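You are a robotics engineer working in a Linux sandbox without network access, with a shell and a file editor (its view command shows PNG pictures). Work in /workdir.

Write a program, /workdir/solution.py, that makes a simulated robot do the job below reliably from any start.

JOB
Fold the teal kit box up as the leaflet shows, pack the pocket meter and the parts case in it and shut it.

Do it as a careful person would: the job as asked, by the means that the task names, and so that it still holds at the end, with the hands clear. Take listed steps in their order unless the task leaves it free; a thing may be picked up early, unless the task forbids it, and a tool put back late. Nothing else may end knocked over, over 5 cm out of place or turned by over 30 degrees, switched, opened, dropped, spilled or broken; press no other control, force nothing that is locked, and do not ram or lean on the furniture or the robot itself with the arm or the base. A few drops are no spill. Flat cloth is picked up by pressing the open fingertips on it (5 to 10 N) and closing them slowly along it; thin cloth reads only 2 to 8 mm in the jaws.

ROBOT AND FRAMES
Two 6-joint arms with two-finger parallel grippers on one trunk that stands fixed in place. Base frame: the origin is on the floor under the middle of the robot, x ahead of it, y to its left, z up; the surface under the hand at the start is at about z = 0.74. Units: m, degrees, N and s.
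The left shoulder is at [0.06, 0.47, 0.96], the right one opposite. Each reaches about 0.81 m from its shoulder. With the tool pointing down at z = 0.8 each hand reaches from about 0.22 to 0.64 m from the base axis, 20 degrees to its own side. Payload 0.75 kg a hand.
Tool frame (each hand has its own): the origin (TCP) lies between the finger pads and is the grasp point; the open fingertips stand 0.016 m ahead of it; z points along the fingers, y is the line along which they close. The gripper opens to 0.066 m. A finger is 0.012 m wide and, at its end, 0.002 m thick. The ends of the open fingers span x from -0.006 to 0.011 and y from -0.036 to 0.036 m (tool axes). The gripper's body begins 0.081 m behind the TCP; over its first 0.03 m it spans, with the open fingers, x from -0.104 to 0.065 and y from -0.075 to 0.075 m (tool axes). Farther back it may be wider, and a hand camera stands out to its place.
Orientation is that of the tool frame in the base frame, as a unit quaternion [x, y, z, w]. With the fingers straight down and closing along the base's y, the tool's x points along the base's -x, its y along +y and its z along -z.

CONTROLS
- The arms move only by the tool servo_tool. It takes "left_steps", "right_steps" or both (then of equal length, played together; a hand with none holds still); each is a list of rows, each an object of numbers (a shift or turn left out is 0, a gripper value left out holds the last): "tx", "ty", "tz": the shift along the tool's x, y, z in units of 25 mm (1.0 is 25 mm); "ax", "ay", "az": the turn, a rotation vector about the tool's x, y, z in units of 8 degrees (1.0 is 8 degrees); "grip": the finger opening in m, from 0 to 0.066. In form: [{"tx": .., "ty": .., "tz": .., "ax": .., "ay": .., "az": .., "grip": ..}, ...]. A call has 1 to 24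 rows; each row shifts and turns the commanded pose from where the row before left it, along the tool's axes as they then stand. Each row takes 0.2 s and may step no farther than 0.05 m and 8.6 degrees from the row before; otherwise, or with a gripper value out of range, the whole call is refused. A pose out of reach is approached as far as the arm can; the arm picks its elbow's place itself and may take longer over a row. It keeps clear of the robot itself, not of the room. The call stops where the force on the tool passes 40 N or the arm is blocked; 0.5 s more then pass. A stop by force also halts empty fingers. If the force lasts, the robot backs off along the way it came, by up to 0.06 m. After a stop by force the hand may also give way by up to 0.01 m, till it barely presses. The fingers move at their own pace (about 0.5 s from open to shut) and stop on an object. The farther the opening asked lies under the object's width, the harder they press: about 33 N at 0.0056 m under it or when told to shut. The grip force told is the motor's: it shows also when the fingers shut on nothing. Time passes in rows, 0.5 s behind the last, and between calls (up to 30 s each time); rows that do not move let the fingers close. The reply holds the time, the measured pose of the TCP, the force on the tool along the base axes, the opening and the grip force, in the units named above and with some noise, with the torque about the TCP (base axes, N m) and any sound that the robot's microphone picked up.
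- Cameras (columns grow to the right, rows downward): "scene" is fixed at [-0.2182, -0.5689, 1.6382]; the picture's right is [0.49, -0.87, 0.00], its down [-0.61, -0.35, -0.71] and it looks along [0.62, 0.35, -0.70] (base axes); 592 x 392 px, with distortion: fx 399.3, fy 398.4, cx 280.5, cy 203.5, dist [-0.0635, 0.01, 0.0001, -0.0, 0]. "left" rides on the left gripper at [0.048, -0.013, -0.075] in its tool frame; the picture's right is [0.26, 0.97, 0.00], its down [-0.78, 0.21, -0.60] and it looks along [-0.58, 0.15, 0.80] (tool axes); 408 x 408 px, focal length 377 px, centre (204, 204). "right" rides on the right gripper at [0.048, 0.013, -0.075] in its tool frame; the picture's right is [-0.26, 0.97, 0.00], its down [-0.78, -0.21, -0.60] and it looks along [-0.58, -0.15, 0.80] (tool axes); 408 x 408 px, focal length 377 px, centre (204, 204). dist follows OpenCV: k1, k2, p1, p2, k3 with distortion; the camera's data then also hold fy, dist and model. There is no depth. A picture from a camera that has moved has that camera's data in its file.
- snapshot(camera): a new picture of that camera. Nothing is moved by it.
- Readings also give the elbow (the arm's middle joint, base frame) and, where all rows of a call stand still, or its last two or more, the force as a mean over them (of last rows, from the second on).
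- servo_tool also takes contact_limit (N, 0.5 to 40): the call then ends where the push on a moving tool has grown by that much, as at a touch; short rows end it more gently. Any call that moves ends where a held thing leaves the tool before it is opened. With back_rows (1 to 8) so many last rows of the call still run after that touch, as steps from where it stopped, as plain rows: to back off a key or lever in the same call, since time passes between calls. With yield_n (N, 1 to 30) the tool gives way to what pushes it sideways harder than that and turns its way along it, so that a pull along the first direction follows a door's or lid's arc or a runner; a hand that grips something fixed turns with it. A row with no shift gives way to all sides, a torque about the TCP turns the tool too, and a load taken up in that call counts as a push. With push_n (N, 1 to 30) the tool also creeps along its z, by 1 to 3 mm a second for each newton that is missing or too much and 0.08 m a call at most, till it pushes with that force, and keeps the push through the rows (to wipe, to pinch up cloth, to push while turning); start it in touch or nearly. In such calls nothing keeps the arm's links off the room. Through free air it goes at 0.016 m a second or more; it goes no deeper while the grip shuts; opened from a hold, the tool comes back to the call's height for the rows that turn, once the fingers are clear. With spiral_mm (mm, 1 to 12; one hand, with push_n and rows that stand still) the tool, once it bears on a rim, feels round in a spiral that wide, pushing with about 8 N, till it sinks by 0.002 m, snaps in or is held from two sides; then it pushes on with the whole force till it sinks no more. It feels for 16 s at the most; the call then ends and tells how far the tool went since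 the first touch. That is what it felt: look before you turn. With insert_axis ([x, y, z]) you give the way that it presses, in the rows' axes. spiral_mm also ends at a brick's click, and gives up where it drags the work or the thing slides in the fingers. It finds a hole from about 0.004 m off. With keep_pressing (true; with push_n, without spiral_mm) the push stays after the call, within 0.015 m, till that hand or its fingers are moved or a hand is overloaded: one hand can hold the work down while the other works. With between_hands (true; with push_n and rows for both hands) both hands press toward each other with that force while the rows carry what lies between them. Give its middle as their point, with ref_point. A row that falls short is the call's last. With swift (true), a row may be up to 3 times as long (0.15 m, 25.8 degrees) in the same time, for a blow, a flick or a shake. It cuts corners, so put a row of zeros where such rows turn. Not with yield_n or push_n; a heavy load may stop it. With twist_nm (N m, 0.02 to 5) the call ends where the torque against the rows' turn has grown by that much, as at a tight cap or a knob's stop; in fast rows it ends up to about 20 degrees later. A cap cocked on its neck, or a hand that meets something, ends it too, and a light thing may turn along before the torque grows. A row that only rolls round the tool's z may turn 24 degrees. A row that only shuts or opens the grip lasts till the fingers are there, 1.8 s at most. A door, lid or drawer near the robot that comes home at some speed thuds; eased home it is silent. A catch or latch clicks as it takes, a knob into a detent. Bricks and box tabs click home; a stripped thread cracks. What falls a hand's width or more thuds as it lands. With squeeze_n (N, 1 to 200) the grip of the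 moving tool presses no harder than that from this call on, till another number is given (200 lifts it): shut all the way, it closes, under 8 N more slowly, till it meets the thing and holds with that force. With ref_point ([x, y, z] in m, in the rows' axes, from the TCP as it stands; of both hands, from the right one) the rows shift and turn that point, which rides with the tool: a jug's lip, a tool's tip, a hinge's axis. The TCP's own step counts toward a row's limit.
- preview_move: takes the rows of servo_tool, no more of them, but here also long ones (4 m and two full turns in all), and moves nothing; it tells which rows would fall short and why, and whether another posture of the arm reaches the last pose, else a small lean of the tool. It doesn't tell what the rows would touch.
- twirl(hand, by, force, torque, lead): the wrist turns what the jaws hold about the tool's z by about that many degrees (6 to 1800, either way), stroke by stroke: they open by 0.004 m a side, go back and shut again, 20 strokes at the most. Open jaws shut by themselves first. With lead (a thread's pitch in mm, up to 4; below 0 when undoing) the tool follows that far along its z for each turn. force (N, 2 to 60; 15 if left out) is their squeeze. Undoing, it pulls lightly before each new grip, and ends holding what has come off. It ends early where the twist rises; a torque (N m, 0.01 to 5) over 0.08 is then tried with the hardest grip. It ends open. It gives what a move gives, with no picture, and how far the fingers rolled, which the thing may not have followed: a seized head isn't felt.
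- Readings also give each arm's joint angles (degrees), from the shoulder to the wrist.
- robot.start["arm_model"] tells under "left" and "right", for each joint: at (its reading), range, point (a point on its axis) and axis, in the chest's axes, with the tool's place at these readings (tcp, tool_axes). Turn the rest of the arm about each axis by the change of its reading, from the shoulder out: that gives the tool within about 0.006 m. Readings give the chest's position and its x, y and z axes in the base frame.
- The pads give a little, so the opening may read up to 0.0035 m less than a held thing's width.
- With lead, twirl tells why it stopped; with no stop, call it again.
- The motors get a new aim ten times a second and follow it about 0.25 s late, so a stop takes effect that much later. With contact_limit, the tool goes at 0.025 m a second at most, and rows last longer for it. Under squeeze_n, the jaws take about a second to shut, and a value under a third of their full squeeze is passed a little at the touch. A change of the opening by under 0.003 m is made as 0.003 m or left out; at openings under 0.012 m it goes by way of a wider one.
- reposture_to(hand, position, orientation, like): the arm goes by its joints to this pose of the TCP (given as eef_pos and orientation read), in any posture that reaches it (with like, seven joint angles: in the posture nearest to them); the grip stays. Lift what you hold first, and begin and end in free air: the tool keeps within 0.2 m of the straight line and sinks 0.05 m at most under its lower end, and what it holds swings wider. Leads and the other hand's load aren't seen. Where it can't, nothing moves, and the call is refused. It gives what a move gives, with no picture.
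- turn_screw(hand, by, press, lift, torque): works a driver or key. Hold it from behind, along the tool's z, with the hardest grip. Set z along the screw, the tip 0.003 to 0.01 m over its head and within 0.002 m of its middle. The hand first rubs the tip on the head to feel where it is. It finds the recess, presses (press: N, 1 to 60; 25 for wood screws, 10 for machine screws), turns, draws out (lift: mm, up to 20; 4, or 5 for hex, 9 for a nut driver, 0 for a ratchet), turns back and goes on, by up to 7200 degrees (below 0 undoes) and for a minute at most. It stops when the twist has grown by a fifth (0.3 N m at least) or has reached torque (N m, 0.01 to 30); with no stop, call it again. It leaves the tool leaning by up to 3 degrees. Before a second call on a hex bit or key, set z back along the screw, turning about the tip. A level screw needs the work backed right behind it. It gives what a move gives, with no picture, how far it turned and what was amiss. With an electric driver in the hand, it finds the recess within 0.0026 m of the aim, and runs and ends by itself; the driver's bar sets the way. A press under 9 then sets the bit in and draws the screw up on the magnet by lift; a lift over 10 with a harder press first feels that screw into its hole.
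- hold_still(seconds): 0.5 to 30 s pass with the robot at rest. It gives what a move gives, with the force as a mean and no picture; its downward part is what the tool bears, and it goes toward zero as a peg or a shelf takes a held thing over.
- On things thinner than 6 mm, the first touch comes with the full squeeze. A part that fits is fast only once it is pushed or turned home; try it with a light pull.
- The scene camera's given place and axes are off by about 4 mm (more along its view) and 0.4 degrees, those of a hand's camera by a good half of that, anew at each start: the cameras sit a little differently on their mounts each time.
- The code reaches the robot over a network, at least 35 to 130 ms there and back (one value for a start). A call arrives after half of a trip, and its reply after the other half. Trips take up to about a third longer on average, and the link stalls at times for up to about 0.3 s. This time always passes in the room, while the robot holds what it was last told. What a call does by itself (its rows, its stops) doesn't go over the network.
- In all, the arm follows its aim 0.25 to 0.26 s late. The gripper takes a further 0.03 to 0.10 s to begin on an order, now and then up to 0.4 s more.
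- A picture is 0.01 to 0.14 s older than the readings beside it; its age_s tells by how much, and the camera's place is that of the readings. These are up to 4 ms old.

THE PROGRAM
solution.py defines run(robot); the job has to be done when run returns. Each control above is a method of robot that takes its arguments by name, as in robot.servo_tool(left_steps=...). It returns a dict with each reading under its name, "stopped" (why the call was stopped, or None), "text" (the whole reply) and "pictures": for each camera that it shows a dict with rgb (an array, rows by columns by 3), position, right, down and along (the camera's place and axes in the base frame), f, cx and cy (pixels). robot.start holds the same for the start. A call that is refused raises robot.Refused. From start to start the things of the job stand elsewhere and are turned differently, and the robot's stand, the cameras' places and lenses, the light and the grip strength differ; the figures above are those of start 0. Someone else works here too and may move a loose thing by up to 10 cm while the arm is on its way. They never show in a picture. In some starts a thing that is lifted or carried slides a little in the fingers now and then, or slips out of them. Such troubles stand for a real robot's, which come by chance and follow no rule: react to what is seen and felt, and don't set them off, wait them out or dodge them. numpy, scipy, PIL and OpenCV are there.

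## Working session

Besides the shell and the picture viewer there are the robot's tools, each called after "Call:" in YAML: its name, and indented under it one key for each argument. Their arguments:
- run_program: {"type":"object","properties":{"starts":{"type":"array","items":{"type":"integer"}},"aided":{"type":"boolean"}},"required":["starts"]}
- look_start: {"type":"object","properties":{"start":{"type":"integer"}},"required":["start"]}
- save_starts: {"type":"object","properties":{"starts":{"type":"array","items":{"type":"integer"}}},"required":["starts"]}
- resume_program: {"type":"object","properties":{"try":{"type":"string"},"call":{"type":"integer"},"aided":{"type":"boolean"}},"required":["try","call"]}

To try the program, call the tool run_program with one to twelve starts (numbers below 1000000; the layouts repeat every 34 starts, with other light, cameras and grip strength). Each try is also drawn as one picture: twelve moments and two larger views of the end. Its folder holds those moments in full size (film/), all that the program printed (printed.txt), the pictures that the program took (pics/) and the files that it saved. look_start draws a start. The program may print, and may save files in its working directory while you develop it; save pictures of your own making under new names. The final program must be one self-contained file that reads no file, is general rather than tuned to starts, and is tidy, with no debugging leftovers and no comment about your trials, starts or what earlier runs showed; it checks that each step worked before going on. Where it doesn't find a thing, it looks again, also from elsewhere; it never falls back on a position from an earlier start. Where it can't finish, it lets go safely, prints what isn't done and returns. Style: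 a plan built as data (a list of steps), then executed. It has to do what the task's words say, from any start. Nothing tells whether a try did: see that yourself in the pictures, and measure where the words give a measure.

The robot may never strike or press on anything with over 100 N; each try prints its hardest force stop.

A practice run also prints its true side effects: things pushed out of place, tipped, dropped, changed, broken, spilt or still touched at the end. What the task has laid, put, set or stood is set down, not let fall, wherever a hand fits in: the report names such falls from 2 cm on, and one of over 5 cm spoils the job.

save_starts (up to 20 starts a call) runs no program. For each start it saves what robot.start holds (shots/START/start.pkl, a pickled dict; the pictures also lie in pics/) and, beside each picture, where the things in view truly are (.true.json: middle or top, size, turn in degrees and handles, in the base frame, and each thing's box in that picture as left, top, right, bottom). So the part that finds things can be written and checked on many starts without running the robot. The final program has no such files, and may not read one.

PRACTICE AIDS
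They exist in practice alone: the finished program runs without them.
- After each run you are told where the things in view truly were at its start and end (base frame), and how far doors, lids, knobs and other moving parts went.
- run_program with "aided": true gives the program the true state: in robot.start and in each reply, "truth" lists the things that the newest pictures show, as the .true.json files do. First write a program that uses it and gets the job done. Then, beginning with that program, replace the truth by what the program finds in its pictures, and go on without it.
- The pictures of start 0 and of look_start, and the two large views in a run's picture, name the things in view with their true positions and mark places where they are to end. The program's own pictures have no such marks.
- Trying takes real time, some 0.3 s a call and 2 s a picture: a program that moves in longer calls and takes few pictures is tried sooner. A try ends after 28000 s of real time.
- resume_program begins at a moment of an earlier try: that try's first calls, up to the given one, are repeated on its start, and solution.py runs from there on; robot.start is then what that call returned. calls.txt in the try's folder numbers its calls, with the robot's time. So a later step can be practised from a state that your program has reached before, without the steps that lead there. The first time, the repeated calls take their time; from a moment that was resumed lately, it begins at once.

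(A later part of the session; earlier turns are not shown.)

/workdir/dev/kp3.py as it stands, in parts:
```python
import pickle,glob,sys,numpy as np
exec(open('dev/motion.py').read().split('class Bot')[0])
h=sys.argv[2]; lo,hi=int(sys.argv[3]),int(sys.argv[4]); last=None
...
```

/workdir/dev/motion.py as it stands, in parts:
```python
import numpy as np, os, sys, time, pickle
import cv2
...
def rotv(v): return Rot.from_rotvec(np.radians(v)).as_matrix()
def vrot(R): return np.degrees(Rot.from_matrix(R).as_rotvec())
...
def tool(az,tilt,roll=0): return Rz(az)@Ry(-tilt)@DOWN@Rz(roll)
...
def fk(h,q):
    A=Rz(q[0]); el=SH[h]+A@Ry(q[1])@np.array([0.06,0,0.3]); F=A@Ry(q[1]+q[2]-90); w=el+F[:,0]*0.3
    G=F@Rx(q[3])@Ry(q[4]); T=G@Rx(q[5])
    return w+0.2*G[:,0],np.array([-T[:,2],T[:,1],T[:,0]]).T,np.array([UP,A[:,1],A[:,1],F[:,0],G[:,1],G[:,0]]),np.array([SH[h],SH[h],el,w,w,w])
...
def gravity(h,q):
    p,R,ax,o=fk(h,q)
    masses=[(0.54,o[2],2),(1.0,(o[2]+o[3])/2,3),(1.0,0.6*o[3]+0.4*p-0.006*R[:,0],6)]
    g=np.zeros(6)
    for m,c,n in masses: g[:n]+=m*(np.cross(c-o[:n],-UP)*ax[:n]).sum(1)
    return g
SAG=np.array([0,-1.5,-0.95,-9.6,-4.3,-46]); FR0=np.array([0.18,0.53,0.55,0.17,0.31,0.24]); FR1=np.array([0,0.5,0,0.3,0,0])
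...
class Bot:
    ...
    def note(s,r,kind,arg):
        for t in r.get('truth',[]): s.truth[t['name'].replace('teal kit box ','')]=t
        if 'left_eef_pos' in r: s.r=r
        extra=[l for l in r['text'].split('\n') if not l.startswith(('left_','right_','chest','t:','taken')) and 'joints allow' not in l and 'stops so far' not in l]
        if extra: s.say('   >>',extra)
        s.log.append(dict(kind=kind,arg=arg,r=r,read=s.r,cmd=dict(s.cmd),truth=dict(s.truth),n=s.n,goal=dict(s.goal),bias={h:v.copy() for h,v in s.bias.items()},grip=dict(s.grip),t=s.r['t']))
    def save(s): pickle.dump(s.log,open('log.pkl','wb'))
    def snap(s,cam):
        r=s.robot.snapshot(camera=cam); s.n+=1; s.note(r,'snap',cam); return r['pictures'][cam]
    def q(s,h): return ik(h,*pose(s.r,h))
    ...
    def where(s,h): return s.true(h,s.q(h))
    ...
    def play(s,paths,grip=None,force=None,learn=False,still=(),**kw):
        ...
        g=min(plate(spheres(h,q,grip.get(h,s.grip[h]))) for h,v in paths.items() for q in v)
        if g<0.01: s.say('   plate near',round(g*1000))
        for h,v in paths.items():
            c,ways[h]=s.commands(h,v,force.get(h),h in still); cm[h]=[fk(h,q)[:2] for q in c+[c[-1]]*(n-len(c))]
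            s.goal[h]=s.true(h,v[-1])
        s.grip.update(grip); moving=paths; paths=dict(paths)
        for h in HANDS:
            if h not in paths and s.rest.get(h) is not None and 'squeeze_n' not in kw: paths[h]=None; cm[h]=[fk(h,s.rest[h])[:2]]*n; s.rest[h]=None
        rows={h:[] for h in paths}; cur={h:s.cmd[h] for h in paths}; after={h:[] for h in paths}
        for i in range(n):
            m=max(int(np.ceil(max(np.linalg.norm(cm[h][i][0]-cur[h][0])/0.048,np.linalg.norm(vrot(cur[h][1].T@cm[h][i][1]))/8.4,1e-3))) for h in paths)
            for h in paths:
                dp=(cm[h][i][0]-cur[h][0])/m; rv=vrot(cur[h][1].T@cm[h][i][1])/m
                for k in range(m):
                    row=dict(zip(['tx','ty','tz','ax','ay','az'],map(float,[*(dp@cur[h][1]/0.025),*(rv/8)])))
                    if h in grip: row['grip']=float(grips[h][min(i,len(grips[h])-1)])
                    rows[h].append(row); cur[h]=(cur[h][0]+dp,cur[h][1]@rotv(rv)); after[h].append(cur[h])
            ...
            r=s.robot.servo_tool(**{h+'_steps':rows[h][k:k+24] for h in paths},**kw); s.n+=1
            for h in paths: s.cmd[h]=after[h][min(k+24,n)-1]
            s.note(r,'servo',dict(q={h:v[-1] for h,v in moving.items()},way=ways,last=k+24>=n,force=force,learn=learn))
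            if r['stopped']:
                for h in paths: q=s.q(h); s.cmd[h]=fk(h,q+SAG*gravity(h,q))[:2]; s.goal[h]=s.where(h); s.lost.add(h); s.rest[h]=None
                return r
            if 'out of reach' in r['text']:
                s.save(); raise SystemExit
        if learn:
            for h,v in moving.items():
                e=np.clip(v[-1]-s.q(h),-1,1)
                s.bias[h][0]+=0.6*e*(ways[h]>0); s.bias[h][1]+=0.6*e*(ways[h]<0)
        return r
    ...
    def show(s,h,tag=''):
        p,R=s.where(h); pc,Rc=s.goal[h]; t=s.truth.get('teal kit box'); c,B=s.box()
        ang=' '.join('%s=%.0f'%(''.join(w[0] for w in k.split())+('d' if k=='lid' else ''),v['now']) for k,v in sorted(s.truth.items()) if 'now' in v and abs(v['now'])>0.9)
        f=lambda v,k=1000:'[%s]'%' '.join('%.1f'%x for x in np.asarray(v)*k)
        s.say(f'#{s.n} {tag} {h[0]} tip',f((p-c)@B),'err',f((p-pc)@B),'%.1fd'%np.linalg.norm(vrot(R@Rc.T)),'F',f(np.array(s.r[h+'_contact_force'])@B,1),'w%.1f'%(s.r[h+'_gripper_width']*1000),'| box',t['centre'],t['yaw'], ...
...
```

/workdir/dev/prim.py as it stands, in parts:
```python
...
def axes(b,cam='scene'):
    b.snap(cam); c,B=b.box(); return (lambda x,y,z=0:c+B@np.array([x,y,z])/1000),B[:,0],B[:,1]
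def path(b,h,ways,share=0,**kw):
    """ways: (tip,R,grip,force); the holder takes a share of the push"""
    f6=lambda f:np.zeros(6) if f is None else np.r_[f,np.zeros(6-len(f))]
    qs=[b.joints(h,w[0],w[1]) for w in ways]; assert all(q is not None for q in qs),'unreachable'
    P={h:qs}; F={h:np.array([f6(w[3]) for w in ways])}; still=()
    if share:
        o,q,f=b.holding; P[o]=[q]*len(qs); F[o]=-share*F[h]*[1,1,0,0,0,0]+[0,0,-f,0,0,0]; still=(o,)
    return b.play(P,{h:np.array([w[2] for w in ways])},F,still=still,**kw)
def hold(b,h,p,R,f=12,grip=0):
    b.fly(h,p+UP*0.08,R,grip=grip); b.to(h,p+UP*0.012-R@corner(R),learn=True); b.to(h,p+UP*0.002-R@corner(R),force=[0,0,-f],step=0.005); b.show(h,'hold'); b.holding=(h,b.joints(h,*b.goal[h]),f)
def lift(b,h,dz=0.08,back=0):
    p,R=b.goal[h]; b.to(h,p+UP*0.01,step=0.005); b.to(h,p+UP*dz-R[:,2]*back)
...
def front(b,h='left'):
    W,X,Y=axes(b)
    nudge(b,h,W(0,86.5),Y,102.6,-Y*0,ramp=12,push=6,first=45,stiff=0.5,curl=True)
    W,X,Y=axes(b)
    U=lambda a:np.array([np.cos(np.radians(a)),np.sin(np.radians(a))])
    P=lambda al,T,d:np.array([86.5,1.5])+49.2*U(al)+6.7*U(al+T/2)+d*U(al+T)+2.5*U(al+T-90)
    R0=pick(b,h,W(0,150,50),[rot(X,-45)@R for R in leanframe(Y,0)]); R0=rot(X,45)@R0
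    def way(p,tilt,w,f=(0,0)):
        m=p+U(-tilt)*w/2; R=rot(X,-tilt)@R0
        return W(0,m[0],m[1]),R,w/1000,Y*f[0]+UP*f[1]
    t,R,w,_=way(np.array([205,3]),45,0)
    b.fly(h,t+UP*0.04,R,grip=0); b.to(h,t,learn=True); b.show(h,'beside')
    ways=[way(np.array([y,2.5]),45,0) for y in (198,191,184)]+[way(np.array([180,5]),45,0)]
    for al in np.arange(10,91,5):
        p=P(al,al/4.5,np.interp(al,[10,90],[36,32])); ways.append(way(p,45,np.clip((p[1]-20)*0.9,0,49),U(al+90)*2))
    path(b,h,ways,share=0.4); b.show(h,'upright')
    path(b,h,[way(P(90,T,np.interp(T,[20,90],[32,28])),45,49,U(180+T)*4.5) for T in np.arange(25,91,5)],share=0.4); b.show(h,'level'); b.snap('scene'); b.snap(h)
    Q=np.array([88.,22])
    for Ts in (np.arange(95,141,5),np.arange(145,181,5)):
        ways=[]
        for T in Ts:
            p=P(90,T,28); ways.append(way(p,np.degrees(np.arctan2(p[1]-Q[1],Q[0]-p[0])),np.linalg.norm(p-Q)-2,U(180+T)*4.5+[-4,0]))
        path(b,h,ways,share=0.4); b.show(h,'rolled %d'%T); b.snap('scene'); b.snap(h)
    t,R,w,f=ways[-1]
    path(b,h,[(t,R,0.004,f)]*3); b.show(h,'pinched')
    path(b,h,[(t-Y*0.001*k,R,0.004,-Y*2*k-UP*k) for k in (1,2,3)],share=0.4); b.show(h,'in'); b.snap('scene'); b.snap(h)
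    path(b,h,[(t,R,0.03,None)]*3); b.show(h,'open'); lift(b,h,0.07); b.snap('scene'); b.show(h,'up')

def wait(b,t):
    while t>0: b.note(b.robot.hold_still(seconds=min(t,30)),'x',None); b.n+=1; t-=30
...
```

```bash
cd /workdir && ./o
```

```text
== /workdir/runs/040_start0
#114 hold r tip [1.9 -198.2 4.1] err [-0.5 -1.4 0.8] 0.7d F [-2.4 -1.4 19.7] w65.9 | [0.37, -0.002] -180.0 0 lbe=-15 lfe=-15 ls=88 rbe=-11 rfe=-11 rs=86
  roll 16.0 175.0 elbow 86.0
  roll -163.0 -5.0 elbow 84.0
#118 astride l tip [-94.7 122.6 23.9] err [-0.6 1.9 -1.1] 0.5d F [2.2 -3.4 4.5] w40.2 | [0.37, -0.002] -180.0 0 lbe=-15 lfe=-15 ls=88 rbe=-11 rfe=-11 rs=86
#119 gripped l tip [-93.4 122.2 23.2] err [0.7 1.4 -1.8] 0.4d F [1.6 -0.1 -0.3] w2.0 | [0.37, -0.002] -180.0 0 bw=-1 lbe=-15 lfe=-15 ls=88 ld=1 rbe=-11 rfe=-10 rs=89
#120 ear 71 l tip [-48.6 95.1 24.5] err [2.9 -0.5 -0.5] 0.6d F [-7.1 16.4 3.1] w2.0 | [0.37, -0.002] -180.0 0 lbe=-15 lfe=-15 ls=88 rbe=-11 rfe=71 rs=90
#121 ear 152 l tip [-67.4 46.4 25.7] err [-2.6 -4.4 0.7] 0.7d F [-0.8 1.5 -4.4] w2.0 | [0.366, -0.002] -179.0 0 bw=-3 lbe=-15 lfe=-15 ls=88 ld=3 rbe=-11 rfe=153 rs=89
#122 dwelt l tip [-67.8 46.3 26.2] err [-3.1 -4.6 1.2] 0.6d F [0.8 -0.4 -2.4] w2.0 | [0.366, -0.002] -179.0 0 bw=-3 lbe=-15 lfe=-15 ls=88 ld=3 rbe=-11 rfe=153 rs=89
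#123 back l tip [-45.6 77.8 25.4] err [-0.4 -2.0 0.4] 0.3d F [6.6 -12.6 -7.1] w2.0 | [0.367, -0.001] -179.0 0 bw=-2 lbe=-15 lfe=-15 ls=88 ld=2 rbe=-11 rfe=96 rs=90
#125 up l tip [-44.9 77.8 81.3] err [0.3 -2.0 1.3] 0.2d F [0.1 1.7 -8.0] w29.6 | [0.367, -0.001] -179.0 0 bw=-1 lbe=-15 lfe=-15 ls=88 rbe=-11 rfe=91 rs=87
  roll 52.0 -114.0 elbow 56.0
#128 astride l tip [94.1 121.0 25.4] err [0.0 0.3 0.4] 0.3d F [4.0 -3.0 4.5] w39.8 | [0.367, -0.001] -179.0 0 bw=-1 lbe=-15 lfe=-15 ls=88 rbe=-11 rfe=91 rs=87
#129 gripped l tip [94.3 120.9 25.1] err [0.2 0.1 0.1] 0.1d F [-5.3 3.4 -2.4] w2.0 | [0.367, -0.001] -179.0 0 bw=-2 lbe=-15 lfe=-10 ls=90 ld=2 rbe=-11 rfe=91 rs=87
#130 ear 71 l tip [50.3 95.1 24.7] err [-1.3 -1.5 -0.3] 0.6d F [-14.4 17.3 3.9] w2.0 | [0.367, -0.002] -179.0 0 lbe=-15 lfe=71 ls=90 rbe=-11 rfe=91 rs=87
#131 ear 152 l tip [67.9 47.4 25.0] err [-0.7 -3.3 0.0] 1.2d F [-16.4 16.8 1.9] w2.0 | [0.368, -0.002] -179.0 0 lbe=-15 lfe=150 ls=90 rbe=-11 rfe=91 rs=87
#132 dwelt l tip [69.2 47.2 25.1] err [0.5 -3.5 0.1] 0.7d F [-10.2 7.9 1.9] w2.0 | [0.368, -0.002] -179.0 0 lbe=-15 lfe=151 ls=89 rbe=-11 rfe=91 rs=87
#133 back l tip [47.5 77.9 25.7] err [-1.2 -2.1 0.7] 0.3d F [14.5 -19.5 -6.9] w2.0 | [0.368, -0.001] -179.0 0 bw=-1 lbe=-15 lfe=95 ls=90 ld=1 rbe=-11 rfe=91 rs=87
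#135 up l tip [49.7 78.8 81.5] err [1.0 -1.2 1.5] 0.4d F [-0.8 2.0 -8.1] w29.6 | [0.368, -0.001] -179.0 0 bw=-1 lbe=-15 lfe=90 ls=88 rbe=-11 rfe=91 rs=87
#141 hold l tip [0.9 164.8 4.6] err [-1.4 3.0 1.3] 0.8d F [-3.3 4.1 20.9] w65.5 | [0.368, -0.002] -179.0 0 lbe=-15 lfe=90 ls=88 rbe=-11 rfe=91 rs=87
  roll 154.0 -3.0 elbow 84.0
#145 astride r tip [-92.8 -119.7 25.6] err [1.3 1.0 0.6] 0.5d F [2.6 2.9 5.9] w40.2 | [0.368, -0.002] -179.0 0 lbe=-15 lfe=90 ls=88 rbe=-11 rfe=91 rs=87
#146 gripped r tip [-93.1 -119.9 24.5] err [1.0 0.8 -0.5] 0.1d F [0.6 2.0 -4.4] w2.0 | [0.368, -0.002] -179.0 0 lbe=-15 lfe=90 ls=88 rbe=-10 rfe=91 rs=89
#147 ear 71 r tip [-51.9 -95.6 24.7] err [0.7 -0.9 -0.3] 0.2d F [-9.5 -16.6 3.0] w2.0 | [0.369, -0.003] -179.0 0 lbe=-15 lfe=90 ls=88 rbe=71 rfe=91 rs=90
#148 ear 152 r tip [-68.5 -51.9 23.9] err [-2.7 -1.0 -1.1] 1.5d F [-1.4 -7.0 -2.7] w2.0 | [0.365, -0.002] 180.0 0 lbe=-15 lfe=90 ls=88 rbe=151 rfe=91 rs=90
#149 dwelt r tip [-69.2 -51.3 24.6] err [-3.5 -0.3 -0.4] 1.1d F [0.1 -4.1 -1.9] w2.0 | [0.365, -0.002] 180.0 0 lbe=-15 lfe=90 ls=88 rbe=151 rfe=91 rs=89
#150 back r tip [-50.8 -80.2 24.2] err [-1.2 0.7 -0.8] 0.2d F [9.0 15.2 -5.3] w2.0 | [0.368, -0.001] -179.0 0 lbe=-15 lfe=90 ls=88 rbe=96 rfe=91 rs=90
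#152 up r tip [-49.3 -81.4 80.5] err [0.3 -0.5 0.5] 0.2d F [-1.7 -3.0 -7.9] w29.6 | [0.368, -0.001] -179.0 0 lbe=-15 lfe=90 ls=88 rbe=90 rfe=91 rs=87
  roll -62.0 105.0 elbow 52.0
#155 astride r tip [95.1 -120.7 25.3] err [1.0 -0.0 0.3] 0.3d F [5.7 3.5 4.4] w39.8 | [0.368, -0.001] -179.0 0 lbe=-15 lfe=90 ls=88 rbe=90 rfe=91 rs=87
#156 gripped r tip [92.3 -119.4 24.6] err [-0.8 0.3 -0.4] 0.2d F [-4.5 -3.3 -0.3] w2.0 | [0.369, -0.002] -179.0 0 lbe=-15 lfe=90 ls=89 rbe=90 rfe=91 rs=87
#157 ear 71 r tip [49.8 -95.2 24.6] err [-0.8 0.5 -0.4] 0.6d F [-14.5 -18.8 4.2] w2.0 | [0.369, -0.001] -179.0 0 lbe=-15 lfe=90 ls=90 rbe=90 rfe=91 rs=87
#158 ear 152 r tip [68.3 -49.1 24.8] err [1.6 -0.4 -0.2] 1.4d F [-22.4 -22.2 4.7] w2.0 | [0.371, -0.002] -179.0 0 lbe=-15 lfe=90 ls=89 rbe=90 rfe=91 rs=87
#159 dwelt r tip [68.7 -49.8 24.7] err [2.9 0.1 -0.3] 0.6d F [-9.3 -10.7 4.2] w2.0 | [0.371, -0.002] -178.0 0 lbe=-15 lfe=90 ls=88 rbe=90 rfe=91 rs=87
#160 back r tip [49.2 -78.8 24.5] err [1.5 0.1 -0.5] 0.3d F [16.9 19.5 -6.2] w2.0 | [0.37, -0.002] -179.0 0 lbe=-15 lfe=90 ls=90 rbe=90 rfe=91 rs=87
#162 up r tip [47.9 -78.0 81.0] err [0.2 1.0 1.0] 0.3d F [-2.4 -2.2 -7.5] w29.6 | [0.37, -0.002] -179.0 0 lbe=90 lfe=90 ls=89 rbe=90 rfe=91 rs=87
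#165  l tip [0.1 161.8 84.5] err [-0.3 0.0 1.2] 0.3d F [-0.9 2.8 -10.0] w65.9 | [0.37, -0.002] -179.0 0 lbe=90 lfe=90 ls=89 rbe=90 rfe=91 rs=87
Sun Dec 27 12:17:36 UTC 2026
```

```bash
cd /workdir && ./res 040 165 && cat > dev/exp.py <<'E'
def body(b):
    W,X,Y=axes(b)
    hold(b,'right',W(0,-30),tool(88,40,0),17)
    front(b)
E
./mk
```

```text
/workdir/runs/040_start0 395.8 snap
```

Call:
resume_program:
  try: "040_start0"
  call: 165
  aided: true

```text
start 0: the program ran to its end; ended at 440 s after 32 calls; force stops 0; side effects: kit box is still touched; picture: runs/041_start0/film.png
truly, at the start (base frame, m): teal kit box middle [0.414, -0.004, 0.742], turned 169.0 degrees; pocket meter middle [0.435, 0.295, 0.748], turned 27.0 degrees; teal kit box inside top [0.413, -0.005, 0.743], turned 169.0 degrees; parts case middle [0.573, -0.283, 0.748], turned -154.0 degrees; teal kit box right front ear middle [0.326, 0.128, 0.742], turned to 0.0 degrees (shut 90.0, open 0.0); teal kit box wall top middle [0.44, 0.133, 0.742], turned to 0.0 degrees (shut 90.0, open 0.0); teal kit box inner wall middle [0.445, 0.16, 0.742], turned to 0.0 degrees (shut 90.0, open 0.0); teal kit box front wall middle [0.434, 0.106, 0.742], turned to 0.0 degrees (shut 90.0, open 0.0); teal kit box right side middle [0.304, 0.017, 0.742], turned to -0.0 degrees (shut 90.0, open 0.0); teal kit box left front ear middle [0.544, 0.086, 0.742], turned to 0.0 degrees (shut 90.0, open 0.0); teal kit box right back ear middle [0.284, -0.092, 0.742], turned to -0.0 degrees (shut 90.0, open 0.0); teal kit box left side middle [0.523, -0.025, 0.742], turned to -0.0 degrees (shut 90.0, open 0.0); parts holder middle [0.58, -0.86, 0.75], turned -90.0 degrees; teal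 kit box back wall middle [0.393, -0.113, 0.742], turned to -0.1 degrees (shut 90.0, open 0.0); orange pulley middle [0.351, 0.475, 0.762], turned 180.0 degrees; box leaflet middle [0.68, 0.042, 0.873], turned -101.0 degrees
truly, at the end (base frame, m): teal kit box middle [0.373, -0.001, 0.741], turned -179.0 degrees; pocket meter middle [0.521, 0.368, 0.748], turned -1.0 degrees; teal kit box inside top [0.373, -0.003, 0.743], turned -179.0 degrees; parts case middle [0.573, -0.283, 0.748], turned -154.0 degrees; teal kit box inner wall middle [0.371, 0.095, 0.802], turned to 31.4 degrees (shut 90.0, open 0.0); teal kit box wall top middle [0.371, 0.115, 0.783], turned to 56.7 degrees (shut 90.0, open 0.0); teal kit box back wall middle [0.374, -0.112, 0.742], turned to 0.3 degrees (shut 90.0, open 0.0); teal kit box right back ear middle [0.313, -0.085, 0.767], turned to 90.1 degrees (shut 90.0, open 0.0); teal kit box front wall middle [0.371, 0.101, 0.761], turned to 51.7 degrees (shut 90.0, open 0.0); teal kit box left side middle [0.46, 0.0, 0.766], turned to 88.7 degrees (shut 90.0, open 0.0); teal kit box left front ear middle [0.429, 0.083, 0.767], turned to 89.1 degrees (shut 90.0, open 0.0); teal kit box right side middle [0.285, -0.002, 0.766], turned to 87.0 degrees (shut 90.0, open 0.0); teal kit box right front ear middle [0.313, 0.082, 0.768], turned to 89.1 degrees (shut 90.0, open 0.0); teal kit box lid middle [0.376, -0.218, 0.742], turned to -0.3 degrees (shut 90.0, open 0.0); teal kit box left lid wing middle [0.477, -0.22, 0.742], turned to 0.1 degrees (shut 90.0, open 0.0); teal kit box right lid wing middle [0.275, -0.223, 0.742], turned to 0.3 degrees (shut 90.0, open 0.0)
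truly, parts that move: teal kit box right front ear turns from 90 (shut) to 0 (open) degrees: 0 at the start, -10.8 to 152.9 on the way, 89.1 at the end; teal kit box wall top turns from 90 (shut) to 0 (open) degrees: 0 at the start, -0.1 to 98.6 on the way, 56.7 at the end; teal kit box inner wall turns from 90 (shut) to 0 (open) degrees: 0 at the start, -0.2 to 59.1 on the way, 31.4 at the end; teal kit box front wall turns from 90 (shut) to 0 (open) degrees: 0 at the start, -0.7 to 90.5 on the way, 51.7 at the end; teal kit box right side turns from 90 (shut) to 0 (open) degrees: -0 at the start, -0 to 90.5 on the way, 87 at the end; teal kit box left front ear turns from 90 (shut) to 0 (open) degrees: 0 at the start, -15.4 to 150.6 on the way, 89.1 at the end; teal kit box right back ear turns from 90 (shut) to 0 (open) degrees: -0 at the start, -10.8 to 151.3 on the way, 90.1 at the end; teal kit box left side turns from 90 (shut) to 0 (open) degrees: -0 at the start, -0 to 90.1 on the way, 88.7 at the end
```

```bash
cd /workdir && ./o; ./mont -c 4 'pics/*left.png'
```

```text
== /workdir/runs/041_start0
#169 hold r tip [-1.0 -30.3 5.5] err [0.8 -2.2 0.3] 1.2d F [-6.2 -7.6 25.6] w0.0 | [0.372, 0.0] -179.0 0 lbe=90 lfe=90 ls=89 rbe=90 rfe=91 rs=87
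#173 push l tip [-0.5 158.1 6.4] err [-0.5 0.3 0.1] 0.5d F [-2.2 12.8 3.2] w61.6 | [0.372, 0.0] -179.0 0 lbe=90 lfe=90 ls=89 rbe=90 rfe=91 rs=87
#174 lifted 21 l tip [2.1 150.4 42.3] err [2.1 -0.8 -0.3] 1.1d F [-1.9 12.4 -7.5] w61.2 | [0.372, -0.001] -179.0 0 fw=9 iw=12 lbe=90 lfe=90 ls=89 rbe=90 rfe=91 rs=87 wt=13
#175 lifted 45 l tip [-0.8 124.6 69.8] err [-0.8 -0.4 -4.7] 0.2d F [-8.0 15.4 1.7] w60.5 | [0.372, -0.001] -179.0 0 fw=24 iw=13 lbe=90 lfe=90 ls=89 rbe=90 rfe=91 rs=87 wt=29
#176 off l tip [-2.4 179.6 52.9] err [-2.4 -1.1 -3.4] 0.3d F [1.6 -2.7 4.3] w59.7 | [0.372, -0.001] -179.0 0 fw=5 lbe=90 lfe=90 ls=89 rbe=90 rfe=91 rs=87 wt=9
   tight fly -11
#179 beside l tip [1.2 205.8 3.2] err [1.2 0.8 0.2] 0.4d F [-8.1 3.5 7.6] w0.0 | [0.372, -0.001] -179.0 0 fw=5 lbe=90 lfe=90 ls=89 rbe=90 rfe=91 rs=87 wt=9
#180 upright l tip [-1.7 93.3 71.4] err [-0.7 -1.8 0.5] 0.3d F [-9.7 9.5 4.3] w47.6 | [0.373, -0.002] -179.0 0 fw=85 iw=7 lbe=90 lfe=90 ls=89 rbe=90 rfe=91 rs=87 wt=21
#181 level l tip [-1.5 72.1 38.4] err [-0.5 0.0 -2.2] 0.5d F [-8.4 5.9 10.5] w48.4 | [0.373, -0.002] -179.0 0 fw=89 iw=12 lbe=90 lfe=90 ls=89 rbe=90 rfe=91 rs=87 wt=68
   >> ['stopped in row 10 (left hand): the held thing left the tool; the commanded pose is now the measured one']
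#184 rolled 140 l tip [3.7 75.0 31.3] err [0.0 0.0 0.0] 0.0d F [6.0 -5.5 3.4] w27.3 | [0.373, -0.002] -179.0 0 fw=90 iw=27 lbe=90 lfe=90 ls=90 rbe=90 rfe=92 rs=90 wt=98
#187 rolled 180 l tip [7.2 78.5 30.0] err [8.2 -4.1 7.6] 1.9d F [-3.9 10.0 10.4] w16.4 | [0.373, -0.002] -179.0 0 fw=90 iw=58 lbe=90 lfe=90 ls=90 rbe=90 rfe=92 rs=90 wt=99
#190 pinched l tip [7.1 78.5 30.0] err [8.1 -4.2 7.6] 1.7d F [8.6 -8.4 5.4] w16.4 | [0.373, -0.002] -179.0 0 fw=90 iw=58 lbe=90 lfe=90 ls=90 rbe=90 rfe=92 rs=90 wt=99
#191 in l tip [7.3 78.1 29.9] err [8.3 -1.5 7.5] 1.5d F [-6.2 25.2 19.8] w16.4 | [0.373, -0.002] -179.0 0 fw=90 iw=59 lbe=90 lfe=90 ls=90 rbe=90 rfe=92 rs=90 wt=98
#194 open l tip [-3.0 77.3 19.3] err [-2.0 -4.4 -3.2] 0.7d F [5.0 -9.6 -2.8] w28.5 | [0.373, -0.001] -179.0 0 fw=89 iw=58 lbe=90 lfe=90 ls=90 rbe=90 rfe=92 rs=90 wt=95
#197 up l tip [-0.7 82.4 90.9] err [0.3 0.7 -1.6] 0.6d F [6.9 -8.3 -5.2] w30.8 | [0.373, -0.001] -179.0 0 fw=52 iw=31 lbe=90 lfe=89 ls=89 rbe=90 rfe=89 rs=87 wt=57
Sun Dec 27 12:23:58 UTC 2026
4 (408, 1632, 3)
```

View /workdir/view/a.png

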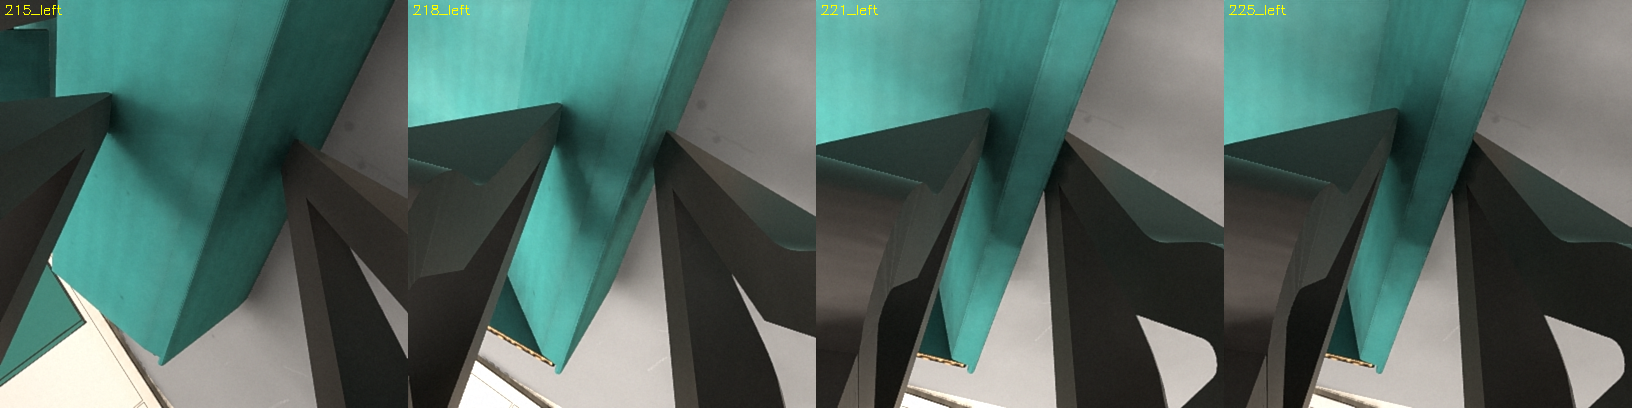

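```bash
cd /workdir && python3 - <<'E'
import pickle,numpy as np
from scipy.spatial.transform import Rotation as R
L=pickle.load(open('runs/041_start0/log.pkl','rb'))
for e in L:
    if e['n']>=180:
        r=e['read']; T=e['truth']
        Rm=R.from_quat(r['left_orientation']).as_matrix()
        print(e['n'],e['kind'],r['t'],r['left_gripper_width'],r['left_grip_force'],e['grip']['left'],Rm[:,2].round(2),[T[k]['now'] for k in('front wall','wall top','inner wall')],T['inner wall']['centre'],r.get('sound'))
print(L[-8]['r']['text'])
print(L[-1]['truth']['inner wall'])
E
tail -30 runs/041_start0/calls.txt | cut -c1-250
```

```text
180 servo 424.6 0.0476 0.0 0.049 [-0.01 -0.69 -0.73] [84.7, 20.8, 7.1] [0.372, 0.078, 0.819] None
181 servo 428.1 0.0484 1.3 0.049 [-0.01 -0.69 -0.73] [88.9, 67.6, 11.5] [0.372, 0.056, 0.798] None
182 snap 428.1 0.0484 1.3 0.049 [-0.01 -0.69 -0.73] [88.8, 67.7, 11.5] [0.372, 0.056, 0.798] None
183 snap 428.1 0.0484 1.3 0.049 [-0.01 -0.69 -0.73] [88.8, 67.8, 11.5] [0.372, 0.056, 0.798] None
184 servo 431.3 0.0273 4.2 0.02786805106658886 [ 0.02 -0.36 -0.93] [90.5, 98.4, 27.4] [0.372, 0.058, 0.775] None
185 snap 431.3 0.0273 4.2 0.02786805106658886 [ 0.02 -0.36 -0.93] [90.5, 98.4, 27.4] [0.372, 0.058, 0.775] None
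186 snap 431.3 0.0273 4.2 0.02786805106658886 [ 0.02 -0.36 -0.93] [90.5, 98.4, 27.4] [0.372, 0.058, 0.775] None
187 servo 433.7 0.0164 33.0 0.008722872749408157 [ 0.05 -0.07 -1.  ] [90.3, 98.6, 57.7] [0.372, 0.068, 0.767] None
188 snap 433.7 0.0164 33.0 0.008722872749408157 [ 0.05 -0.07 -1.  ] [90.3, 98.6, 57.7] [0.372, 0.068, 0.767] None
189 snap 433.7 0.0164 33.0 0.008722872749408157 [ 0.05 -0.07 -1.  ] [90.3, 98.6, 57.7] [0.372, 0.068, 0.767] None
190 servo 435.1 0.0164 33.0 0.004 [ 0.05 -0.06 -1.  ] [90.2, 98.6, 57.9] [0.372, 0.068, 0.767] None
191 servo 436.2 0.0164 32.8 0.004 [ 0.05 -0.06 -1.  ] [90.3, 97.8, 58.9] [0.372, 0.068, 0.767] None
192 snap 436.2 0.0164 32.8 0.004 [ 0.05 -0.06 -1.  ] [90.3, 97.7, 59.0] [0.372, 0.068, 0.767] None
193 snap 436.2 0.0164 32.8 0.004 [ 0.05 -0.06 -1.  ] [90.3, 97.6, 59.1] [0.372, 0.068, 0.767] None
194 servo 437.5 0.0285 2.0 0.03 [ 0.03 -0.05 -1.  ] [88.6, 95.3, 58.3] [0.372, 0.068, 0.769] None
195 servo 438.4 0.0285 1.9 0.03 [ 0.03 -0.05 -1.  ] [88.0, 92.2, 48.5] [0.372, 0.065, 0.772] None
196 servo 440.1 0.0308 0.0 0.03 [ 0.03 -0.03 -1.  ] [51.7, 56.7, 31.4] [0.371, 0.095, 0.802] None
197 snap 440.1 0.0308 0.0 0.03 [ 0.03 -0.03 -1.  ] [51.7, 56.7, 31.4] [0.371, 0.095, 0.802] None
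t: 435.1
left_eef_pos: [0.3814, 0.0781, 0.785]
left_orientation: [-0.034, 0.999, -0.033, 0.025]
left_contact_force: [8.7, -8.2, 5.4]
left_torque: [-0.58, -0.09, 0.09]
left_gripper_width: 0.0164
left_grip_force: 33.0
left_joint angles: [50.6, 40.5, 0.0, 82.9, 0.1, 51.9, 54.4]
left_elbow: [0.212, 0.2841, 1.1492]
right_eef_pos: [0.3744, -0.0434, 0.7583]
right_orientation: [0.684, -0.652, -0.222, -0.24]
right_contact_force: [3.9, 1.8, 18.8]
right_torque: [0.07, 0.29, 0.37]
right_gripper_width: 0.0
right_grip_force: 26.0
right_joint angles: [44.1, 41.4, 0.0, 98.8, 68.9, 27.9, -108.2]
right_elbow: [0.234, -0.301, 1.146]
left joints allow a turn about the tool's z of: [230.0, -120.0]
right joints allow a turn about the tool's z of: [280.0, -70.0]
chest position: [-0.0002, -0.0001, 0.9599]
chest axes: [[1.0, 0.0, 0.0004], [0.0, 1.0, 0.0001], [-0.0004, -0.0001, 1.0]]
{'name': 'teal kit box inner wall', 'centre': [0.371, 0.095, 0.802], 'handles': [[0.371, 0.083, 0.812]], 'moves': 'turns', 'axis': [1.0, 0.01, 0.0], 'pivot': [0.371, 0.114, 0.786], 'now': 31.4, 'shut_open': [90.0, 0.0]}
168 402.7 s servo_tool
169 403.9 s servo_tool
170 403.9 s snapshot
171 406.5 s servo_tool
172 407.7 s servo_tool
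173 409.9 s servo_tool
174 412.0 s servo_tool
175 414.2 s servo_tool
176 415.7 s servo_tool
177 415.7 s snapshot
178 418.5 s servo_tool
179 419.8 s servo_tool
180 424.6 s servo_tool
181 428.1 s servo_tool
182 428.1 s snapshot
183 428.2 s snapshot
184 431.3 s servo_tool
185 431.4 s snapshot
186 431.4 s snapshot
187 433.7 s servo_tool
188 433.8 s snapshot
189 433.8 s snapshot
190 435.1 s servo_tool
191 436.2 s servo_tool
192 436.3 s snapshot
193 436.3 s snapshot
194 437.5 s servo_tool
195 438.4 s servo_tool
196 440.1 s servo_tool
197 440.2 s snapshot
```

```bash
cd /workdir && python3 - <<'E'
import pickle,numpy as np
L=pickle.load(open('runs/041_start0/log.pkl','rb'))
U=lambda a:np.array([np.cos(np.radians(a)),np.sin(np.radians(a))])
for e in L:
    if e['n']>=184:
        T=e['truth']; a,b,c=[T[k]['now'] for k in('front wall','wall top','inner wall')]
        h=np.array([86.5,1.5])+49.2*U(a)+6.7*U(a+b); 
        print(e['n'],a,b,c,'hinge',h.round(1),'edge',(h+46.7*U(a+b+c)).round(1),'tab',(h+49.8*U(a+b+c)).round(1),'corner',(h+49.8*U(a+b+c)+1.5*U(a+b+c+90)).round(1),T['inner wall']['pivot'],T['teal kit box']['centre'],T['teal kit box']['tilt'])
E
```

```text
184 90.5 98.4 27.4 hinge [79.5 49.7] edge [41.8 22. ] tab [39.3 20.2] corner [40.2 19. ] [0.372, 0.078, 0.789] [0.373, -0.002, 0.741] 0
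185 90.5 98.4 27.4 hinge [79.5 49.7] edge [41.8 22. ] tab [39.3 20.2] corner [40.2 19. ] [0.372, 0.078, 0.789] [0.373, -0.002, 0.741] 0
186 90.5 98.4 27.4 hinge [79.5 49.7] edge [41.8 22. ] tab [39.3 20.2] corner [40.2 19. ] [0.372, 0.078, 0.789] [0.373, -0.002, 0.741] 0
187 90.3 98.6 57.7 hinge [79.6 49.7] edge [61.1  6.8] tab [59.8  4. ] corner [61.2  3.4] [0.372, 0.078, 0.789] [0.373, -0.002, 0.741] 0
188 90.3 98.6 57.7 hinge [79.6 49.7] edge [61.1  6.8] tab [59.8  4. ] corner [61.2  3.4] [0.372, 0.078, 0.789] [0.373, -0.002, 0.741] 0
189 90.3 98.6 57.7 hinge [79.6 49.7] edge [61.1  6.8] tab [59.8  4. ] corner [61.2  3.4] [0.372, 0.078, 0.789] [0.373, -0.002, 0.741] 0
190 90.2 98.6 57.9 hinge [79.7 49.7] edge [61.2  6.8] tab [60.   3.9] corner [61.4  3.3] [0.372, 0.078, 0.789] [0.373, -0.002, 0.741] 0
191 90.3 97.8 58.9 hinge [79.6 49.8] edge [61.4  6.8] tab [60.2  3.9] corner [61.5  3.3] [0.372, 0.078, 0.79] [0.373, -0.002, 0.741] 0
192 90.3 97.7 59.0 hinge [79.6 49.8] edge [61.4  6.8] tab [60.1  3.9] corner [61.5  3.3] [0.372, 0.078, 0.79] [0.373, -0.002, 0.741] 0
193 90.3 97.6 59.1 hinge [79.6 49.8] edge [61.4  6.8] tab [60.1  3.9] corner [61.5  3.4] [0.372, 0.078, 0.79] [0.373, -0.002, 0.741] 0
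194 88.6 95.3 58.3 hinge [81.  50.2] edge [59.2  8.9] tab [57.8  6.2] corner [59.1  5.5] [0.372, 0.08, 0.79] [0.373, -0.001, 0.741] 0
195 88.0 92.2 48.5 hinge [81.5 50.6] edge [50.7 15.6] tab [48.6 13.2] corner [49.8 12.2] [0.371, 0.081, 0.79] [0.373, -0.001, 0.741] 0
196 51.7 56.7 31.4 hinge [114.9  46.5] edge [79.2 76.6] tab [76.8 78.6] corner [75.9 77.5] [0.371, 0.114, 0.786] [0.373, -0.001, 0.741] 0
197 51.7 56.7 31.4 hinge [114.9  46.5] edge [79.2 76.6] tab [76.8 78.6] corner [75.9 77.5] [0.371, 0.114, 0.786] [0.373, -0.001, 0.741] 0
```

```bash
cd /workdir && python3 - <<'E'
import re
s=open('dev/motion.py').read()
a=s.index("        rows={h:[] for h in paths}; cur="); b=s.index("        if learn:\n")
s=s[:a]+'''        k=0
        while k<n:
            rows={h:[] for h in paths}; cur={h:s.cmd[h] for h in paths}; index=[]
            while k<n:
                m=max(int(np.ceil(max(np.linalg.norm(cm[h][k][0]-cur[h][0])/0.048,np.linalg.norm(vrot(cur[h][1].T@cm[h][k][1]))/8.4,1e-3))) for h in paths)
                if index and len(index)+m>24: break
                for h in paths:
                    dp=(cm[h][k][0]-cur[h][0])/m; rv=vrot(cur[h][1].T@cm[h][k][1])/m
                    for j in range(m):
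                        row=dict(zip(['tx','ty','tz','ax','ay','az'],map(float,[*(dp@cur[h][1]/0.025),*(rv/8)])))
                        if h in grip: row['grip']=float(grips[h][min(k,len(grips[h])-1)])
                        rows[h].append(row); cur[h]=(cur[h][0]+dp,cur[h][1]@rotv(rv))
                index+=[k]*m; k+=1
            r=s.robot.servo_tool(**{h+'_steps':rows[h] for h in paths},**kw); s.n+=1
            s.cmd.update(cur)
            s.note(r,'servo',dict(q={h:v[-1] for h,v in moving.items()},way=ways,last=k>=n,force=force,learn=learn))
            if r['stopped']:
                for h in paths: q=s.q(h); s.cmd[h]=fk(h,q+SAG*gravity(h,q))[:2]; s.lost.add(h)
                if 'left the tool' in r['stopped']:
                    k=min(index[int(re.search(r'row (\\d+)',r['text']).group(1))-1]+1,n-1); continue
                for h in paths: s.goal[h]=s.where(h); s.rest[h]=None
                return r
            if 'out of reach' in r['text']:
                s.save(); raise SystemExit
'''+s[b:]
s=s.replace("import numpy as np, os, sys, time, pickle","import numpy as np, os, sys, time, pickle, re")
open('dev/motion.py','w').write(s)
s=open('dev/prim.py').read()
a=s.index("    Q=np.array([88.,22])"); b=s.index("def wait(")
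s=s[:a]+'''    ways=[]
    for T in np.arange(95,141,5):
        p=P(90,T,np.interp(T,[95,140],[28,40])); Q=np.array([88.,np.interp(T,[95,140],[22,24])])
        ways.append(way(p,np.degrees(np.arctan2(p[1]-Q[1],Q[0]-p[0])),np.linalg.norm(p-Q)-2,U(180+T)*4+[-4,0]))
    path(b,h,ways,share=0.4); b.show(h,'rolled %d'%T); b.snap('scene'); b.snap(h)
    path(b,h,[way(np.array([88-w,z]),0,w,(0,-1)) for w,z in ((41,22),(41,17),(40,12),(38,8),(36,5),(34,4.5))],share=0.4); b.show(h,'down'); b.snap('scene'); b.snap(h)
    path(b,h,[way(np.array([88-w,4.5]),0,w)[:2]+(g/1000,None) for w,g in ((30,27),(26,21),(22,15),(18,10),(14,5),(10,1),(10,1),(10,1))],share=0.4); b.show(h,'pinched'); b.snap('scene'); b.snap(h)
    t,R,w,f=way(np.array([78,4.5]),0,10)
    path(b,h,[(t,R,0.03,None)]*3); b.show(h,'open'); lift(b,h,0.07); b.snap('scene'); b.show(h,'up')

'''+s[b:]
open('dev/prim.py','w').write(s)
E
cat > dev/exp.py <<'E'
def body(b):
    W,X,Y=axes(b)
    hold(b,'right',W(0,-30),tool(88,40,0),17)
    front(b)
    lift(b,'right',0.09); axes(b); b.show('right')
E
./mk
```

```text
(no output)
```

Call:
resume_program:
  try: "040_start0"
  call: 165
  aided: true

```text
start 0: the program ran to its end; ended at 441 s after 34 calls; force stops 0; side effects: none; picture: runs/042_start0/film.png
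truly, at the start (base frame, m): teal kit box middle [0.414, -0.004, 0.742], turned 169.0 degrees; pocket meter middle [0.435, 0.295, 0.748], turned 27.0 degrees; teal kit box inside top [0.413, -0.005, 0.743], turned 169.0 degrees; parts case middle [0.573, -0.283, 0.748], turned -154.0 degrees; teal kit box right front ear middle [0.326, 0.128, 0.742], turned to 0.0 degrees (shut 90.0, open 0.0); teal kit box wall top middle [0.44, 0.133, 0.742], turned to 0.0 degrees (shut 90.0, open 0.0); teal kit box inner wall middle [0.445, 0.16, 0.742], turned to 0.0 degrees (shut 90.0, open 0.0); teal kit box front wall middle [0.434, 0.106, 0.742], turned to 0.0 degrees (shut 90.0, open 0.0); teal kit box right side middle [0.304, 0.017, 0.742], turned to -0.0 degrees (shut 90.0, open 0.0); teal kit box left front ear middle [0.544, 0.086, 0.742], turned to 0.0 degrees (shut 90.0, open 0.0); teal kit box right back ear middle [0.284, -0.092, 0.742], turned to -0.0 degrees (shut 90.0, open 0.0); teal kit box left side middle [0.523, -0.025, 0.742], turned to -0.0 degrees (shut 90.0, open 0.0); parts holder middle [0.58, -0.86, 0.75], turned -90.0 degrees; teal kit box back wall middle [0.393, -0.113, 0.742], turned to -0.1 degrees (shut 90.0, open 0.0); orange pulley middle [0.351, 0.475, 0.762], turned 180.0 degrees; box leaflet middle [0.68, 0.042, 0.873], turned -101.0 degrees
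truly, at the end (base frame, m): teal kit box middle [0.373, -0.002, 0.741], turned -179.0 degrees; pocket meter middle [0.521, 0.368, 0.748], turned -1.0 degrees; teal kit box inside top [0.373, -0.004, 0.743], turned -179.0 degrees; parts case middle [0.573, -0.283, 0.748], turned -154.0 degrees; teal kit box left front ear middle [0.43, 0.082, 0.767], turned to 89.6 degrees (shut 90.0, open 0.0); teal kit box right front ear middle [0.314, 0.079, 0.768], turned to 91.0 degrees (shut 90.0, open 0.0); teal kit box front wall middle [0.372, 0.109, 0.742], turned to 0.0 degrees (shut 90.0, open 0.0); teal kit box wall top middle [0.371, 0.137, 0.742], turned to 9.5 degrees (shut 90.0, open 0.0); teal kit box left back ear middle [0.434, -0.085, 0.767], turned to 89.5 degrees (shut 90.0, open 0.0); teal kit box right back ear middle [0.314, -0.086, 0.767], turned to 90.0 degrees (shut 90.0, open 0.0); teal kit box inner wall middle [0.371, 0.164, 0.747], turned to 0.7 degrees (shut 90.0, open 0.0); teal kit box left side middle [0.46, -0.001, 0.766], turned to 88.6 degrees (shut 90.0, open 0.0); teal kit box right side middle [0.285, -0.004, 0.766], turned to 86.9 degrees (shut 90.0, open 0.0); teal kit box back wall middle [0.375, -0.114, 0.742], turned to 0.0 degrees (shut 90.0, open 0.0); teal kit box lid middle [0.376, -0.22, 0.742], turned to -0.0 degrees (shut 90.0, open 0.0); teal kit box left lid wing middle [0.477, -0.222, 0.742], turned to 0.1 degrees (shut 90.0, open 0.0)
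truly, parts that move: teal kit box right front ear turns from 90 (shut) to 0 (open) degrees: 0 at the start, 0 to 91 on the way, 91 at the end; teal kit box wall top turns from 90 (shut) to 0 (open) degrees: 0 at the start, 0 to 15.8 on the way, 9.5 at the end; teal kit box inner wall turns from 90 (shut) to 0 (open) degrees: 0 at the start, -1.6 to 14.5 on the way, 0.7 at the end; teal kit box front wall turns from 90 (shut) to 0 (open) degrees: 0 at the start, -0.5 to 5.7 on the way, 0 at the end; teal kit box right side turns from 90 (shut) to 0 (open) degrees: -0 at the start, -0 to 86.9 on the way, 86.9 at the end; teal kit box left front ear turns from 90 (shut) to 0 (open) degrees: 0 at the start, 0 to 89.7 on the way, 89.6 at the end; teal kit box right back ear turns from 90 (shut) to 0 (open) degrees: -0 at the start, -0 to 90.1 on the way, 90 at the end; teal kit box left side turns from 90 (shut) to 0 (open) degrees: -0 at the start, -0 to 88.7 on the way, 88.6 at the end
```

```bash
cd /workdir && ./o; ./mont -c 3 'pics/*left.png'
```

```text
== /workdir/runs/042_start0
#169 hold r tip [-1.8 -29.4 5.5] err [-1.0 -2.3 0.3] 1.2d F [-9.2 -9.5 26.3] w0.0 | [0.371, -0.001] -179.0 0 lbe=90 lfe=90 ls=89 rbe=90 rfe=91 rs=87
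#173 push l tip [-0.2 158.9 6.3] err [-0.2 1.1 0.0] 1.2d F [-0.5 11.0 4.7] w61.6 | [0.371, -0.001] -179.0 0 lbe=90 lfe=90 ls=89 rbe=90 rfe=91 rs=87
#174 lifted 21 l tip [0.3 149.8 41.0] err [1.3 -0.4 -1.6] 1.4d F [-3.5 13.9 -6.9] w61.2 | [0.372, -0.001] -179.0 0 fw=6 iw=14 lbe=90 lfe=90 ls=89 rbe=90 rfe=91 rs=87 wt=16
#175 lifted 45 l tip [-5.0 119.6 69.7] err [-4.0 -4.4 -4.8] 0.7d F [-9.9 12.0 1.8] w59.7 | [0.372, -0.001] -179.0 0 iw=-2 lbe=90 lfe=90 ls=89 rbe=90 rfe=91 rs=87 wt=7
#176 off l tip [-3.1 179.3 53.3] err [-2.1 -0.5 -2.9] 0.4d F [1.6 -3.5 5.0] w59.7 | [0.372, -0.001] -179.0 0 iw=-2 lbe=90 lfe=90 ls=89 rbe=90 rfe=91 rs=87 wt=7
   tight fly -11
#179 beside l tip [1.1 205.7 3.0] err [1.1 0.7 -0.0] 0.2d F [-8.2 2.7 6.7] w0.0 | [0.372, -0.001] -179.0 0 iw=-2 lbe=90 lfe=90 ls=89 rbe=90 rfe=91 rs=87 wt=7
#180 upright l tip [-3.2 94.0 72.0] err [-2.3 -2.0 1.1] 0.6d F [-8.5 8.4 4.0] w48.0 | [0.373, -0.003] -179.0 0 lbe=90 lfe=90 ls=89 rbe=90 rfe=91 rs=87 wt=10
#181 level l tip [-2.5 77.4 31.9] err [-1.5 4.3 -8.7] 1.0d F [-8.1 5.7 5.2] w48.0 | [0.373, -0.003] -179.0 0 lbe=90 lfe=90 ls=89 rbe=90 rfe=91 rs=87 wt=10
   hands near 8
#184 rolled 140 l tip [-3.4 72.1 20.2] err [-2.4 0.8 -3.8] 0.8d F [-11.0 15.5 2.9] w33.5 | [0.373, -0.003] -179.0 0 lbe=90 lfe=90 ls=89 rbe=90 rfe=91 rs=87 wt=10
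   hands near 7
#187 down l tip [-1.9 73.3 2.9] err [-0.9 0.3 -1.6] 0.3d F [10.3 -15.3 -6.4] w34.3 | [0.373, -0.003] -179.0 0 lbe=90 lfe=90 ls=89 rbe=90 rfe=91 rs=87 wt=10
#190 pinched l tip [-2.3 84.3 2.9] err [-1.4 -0.7 -1.6] 0.1d F [9.9 -14.1 -0.6] w0.0 | [0.373, -0.003] -179.0 0 lbe=90 lfe=90 ls=89 rbe=90 rfe=91 rs=87 wt=10
#193 open l tip [-2.2 85.1 3.3] err [-1.2 0.1 -1.2] 0.3d F [-0.2 0.9 -2.1] w30.0 | [0.373, -0.003] -179.0 0 lbe=90 lfe=90 ls=89 rbe=90 rfe=91 rs=87 wt=10
#196 up l tip [-1.4 84.7 73.1] err [-0.4 -0.4 -1.4] 0.3d F [-1.1 0.7 -7.8] w30.0 | [0.373, -0.003] -179.0 0 lbe=90 lfe=90 ls=89 rbe=90 rfe=91 rs=87 wt=10
#199  r tip [-3.2 -24.9 96.1] err [-0.4 1.2 0.9] 0.4d F [-3.0 -1.6 -9.0] w0.0 | [0.373, -0.002] -179.0 0 lbe=90 lfe=90 ls=89 rbe=90 rfe=91 rs=87 wt=10
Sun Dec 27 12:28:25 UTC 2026
4 (816, 1224, 3)
```

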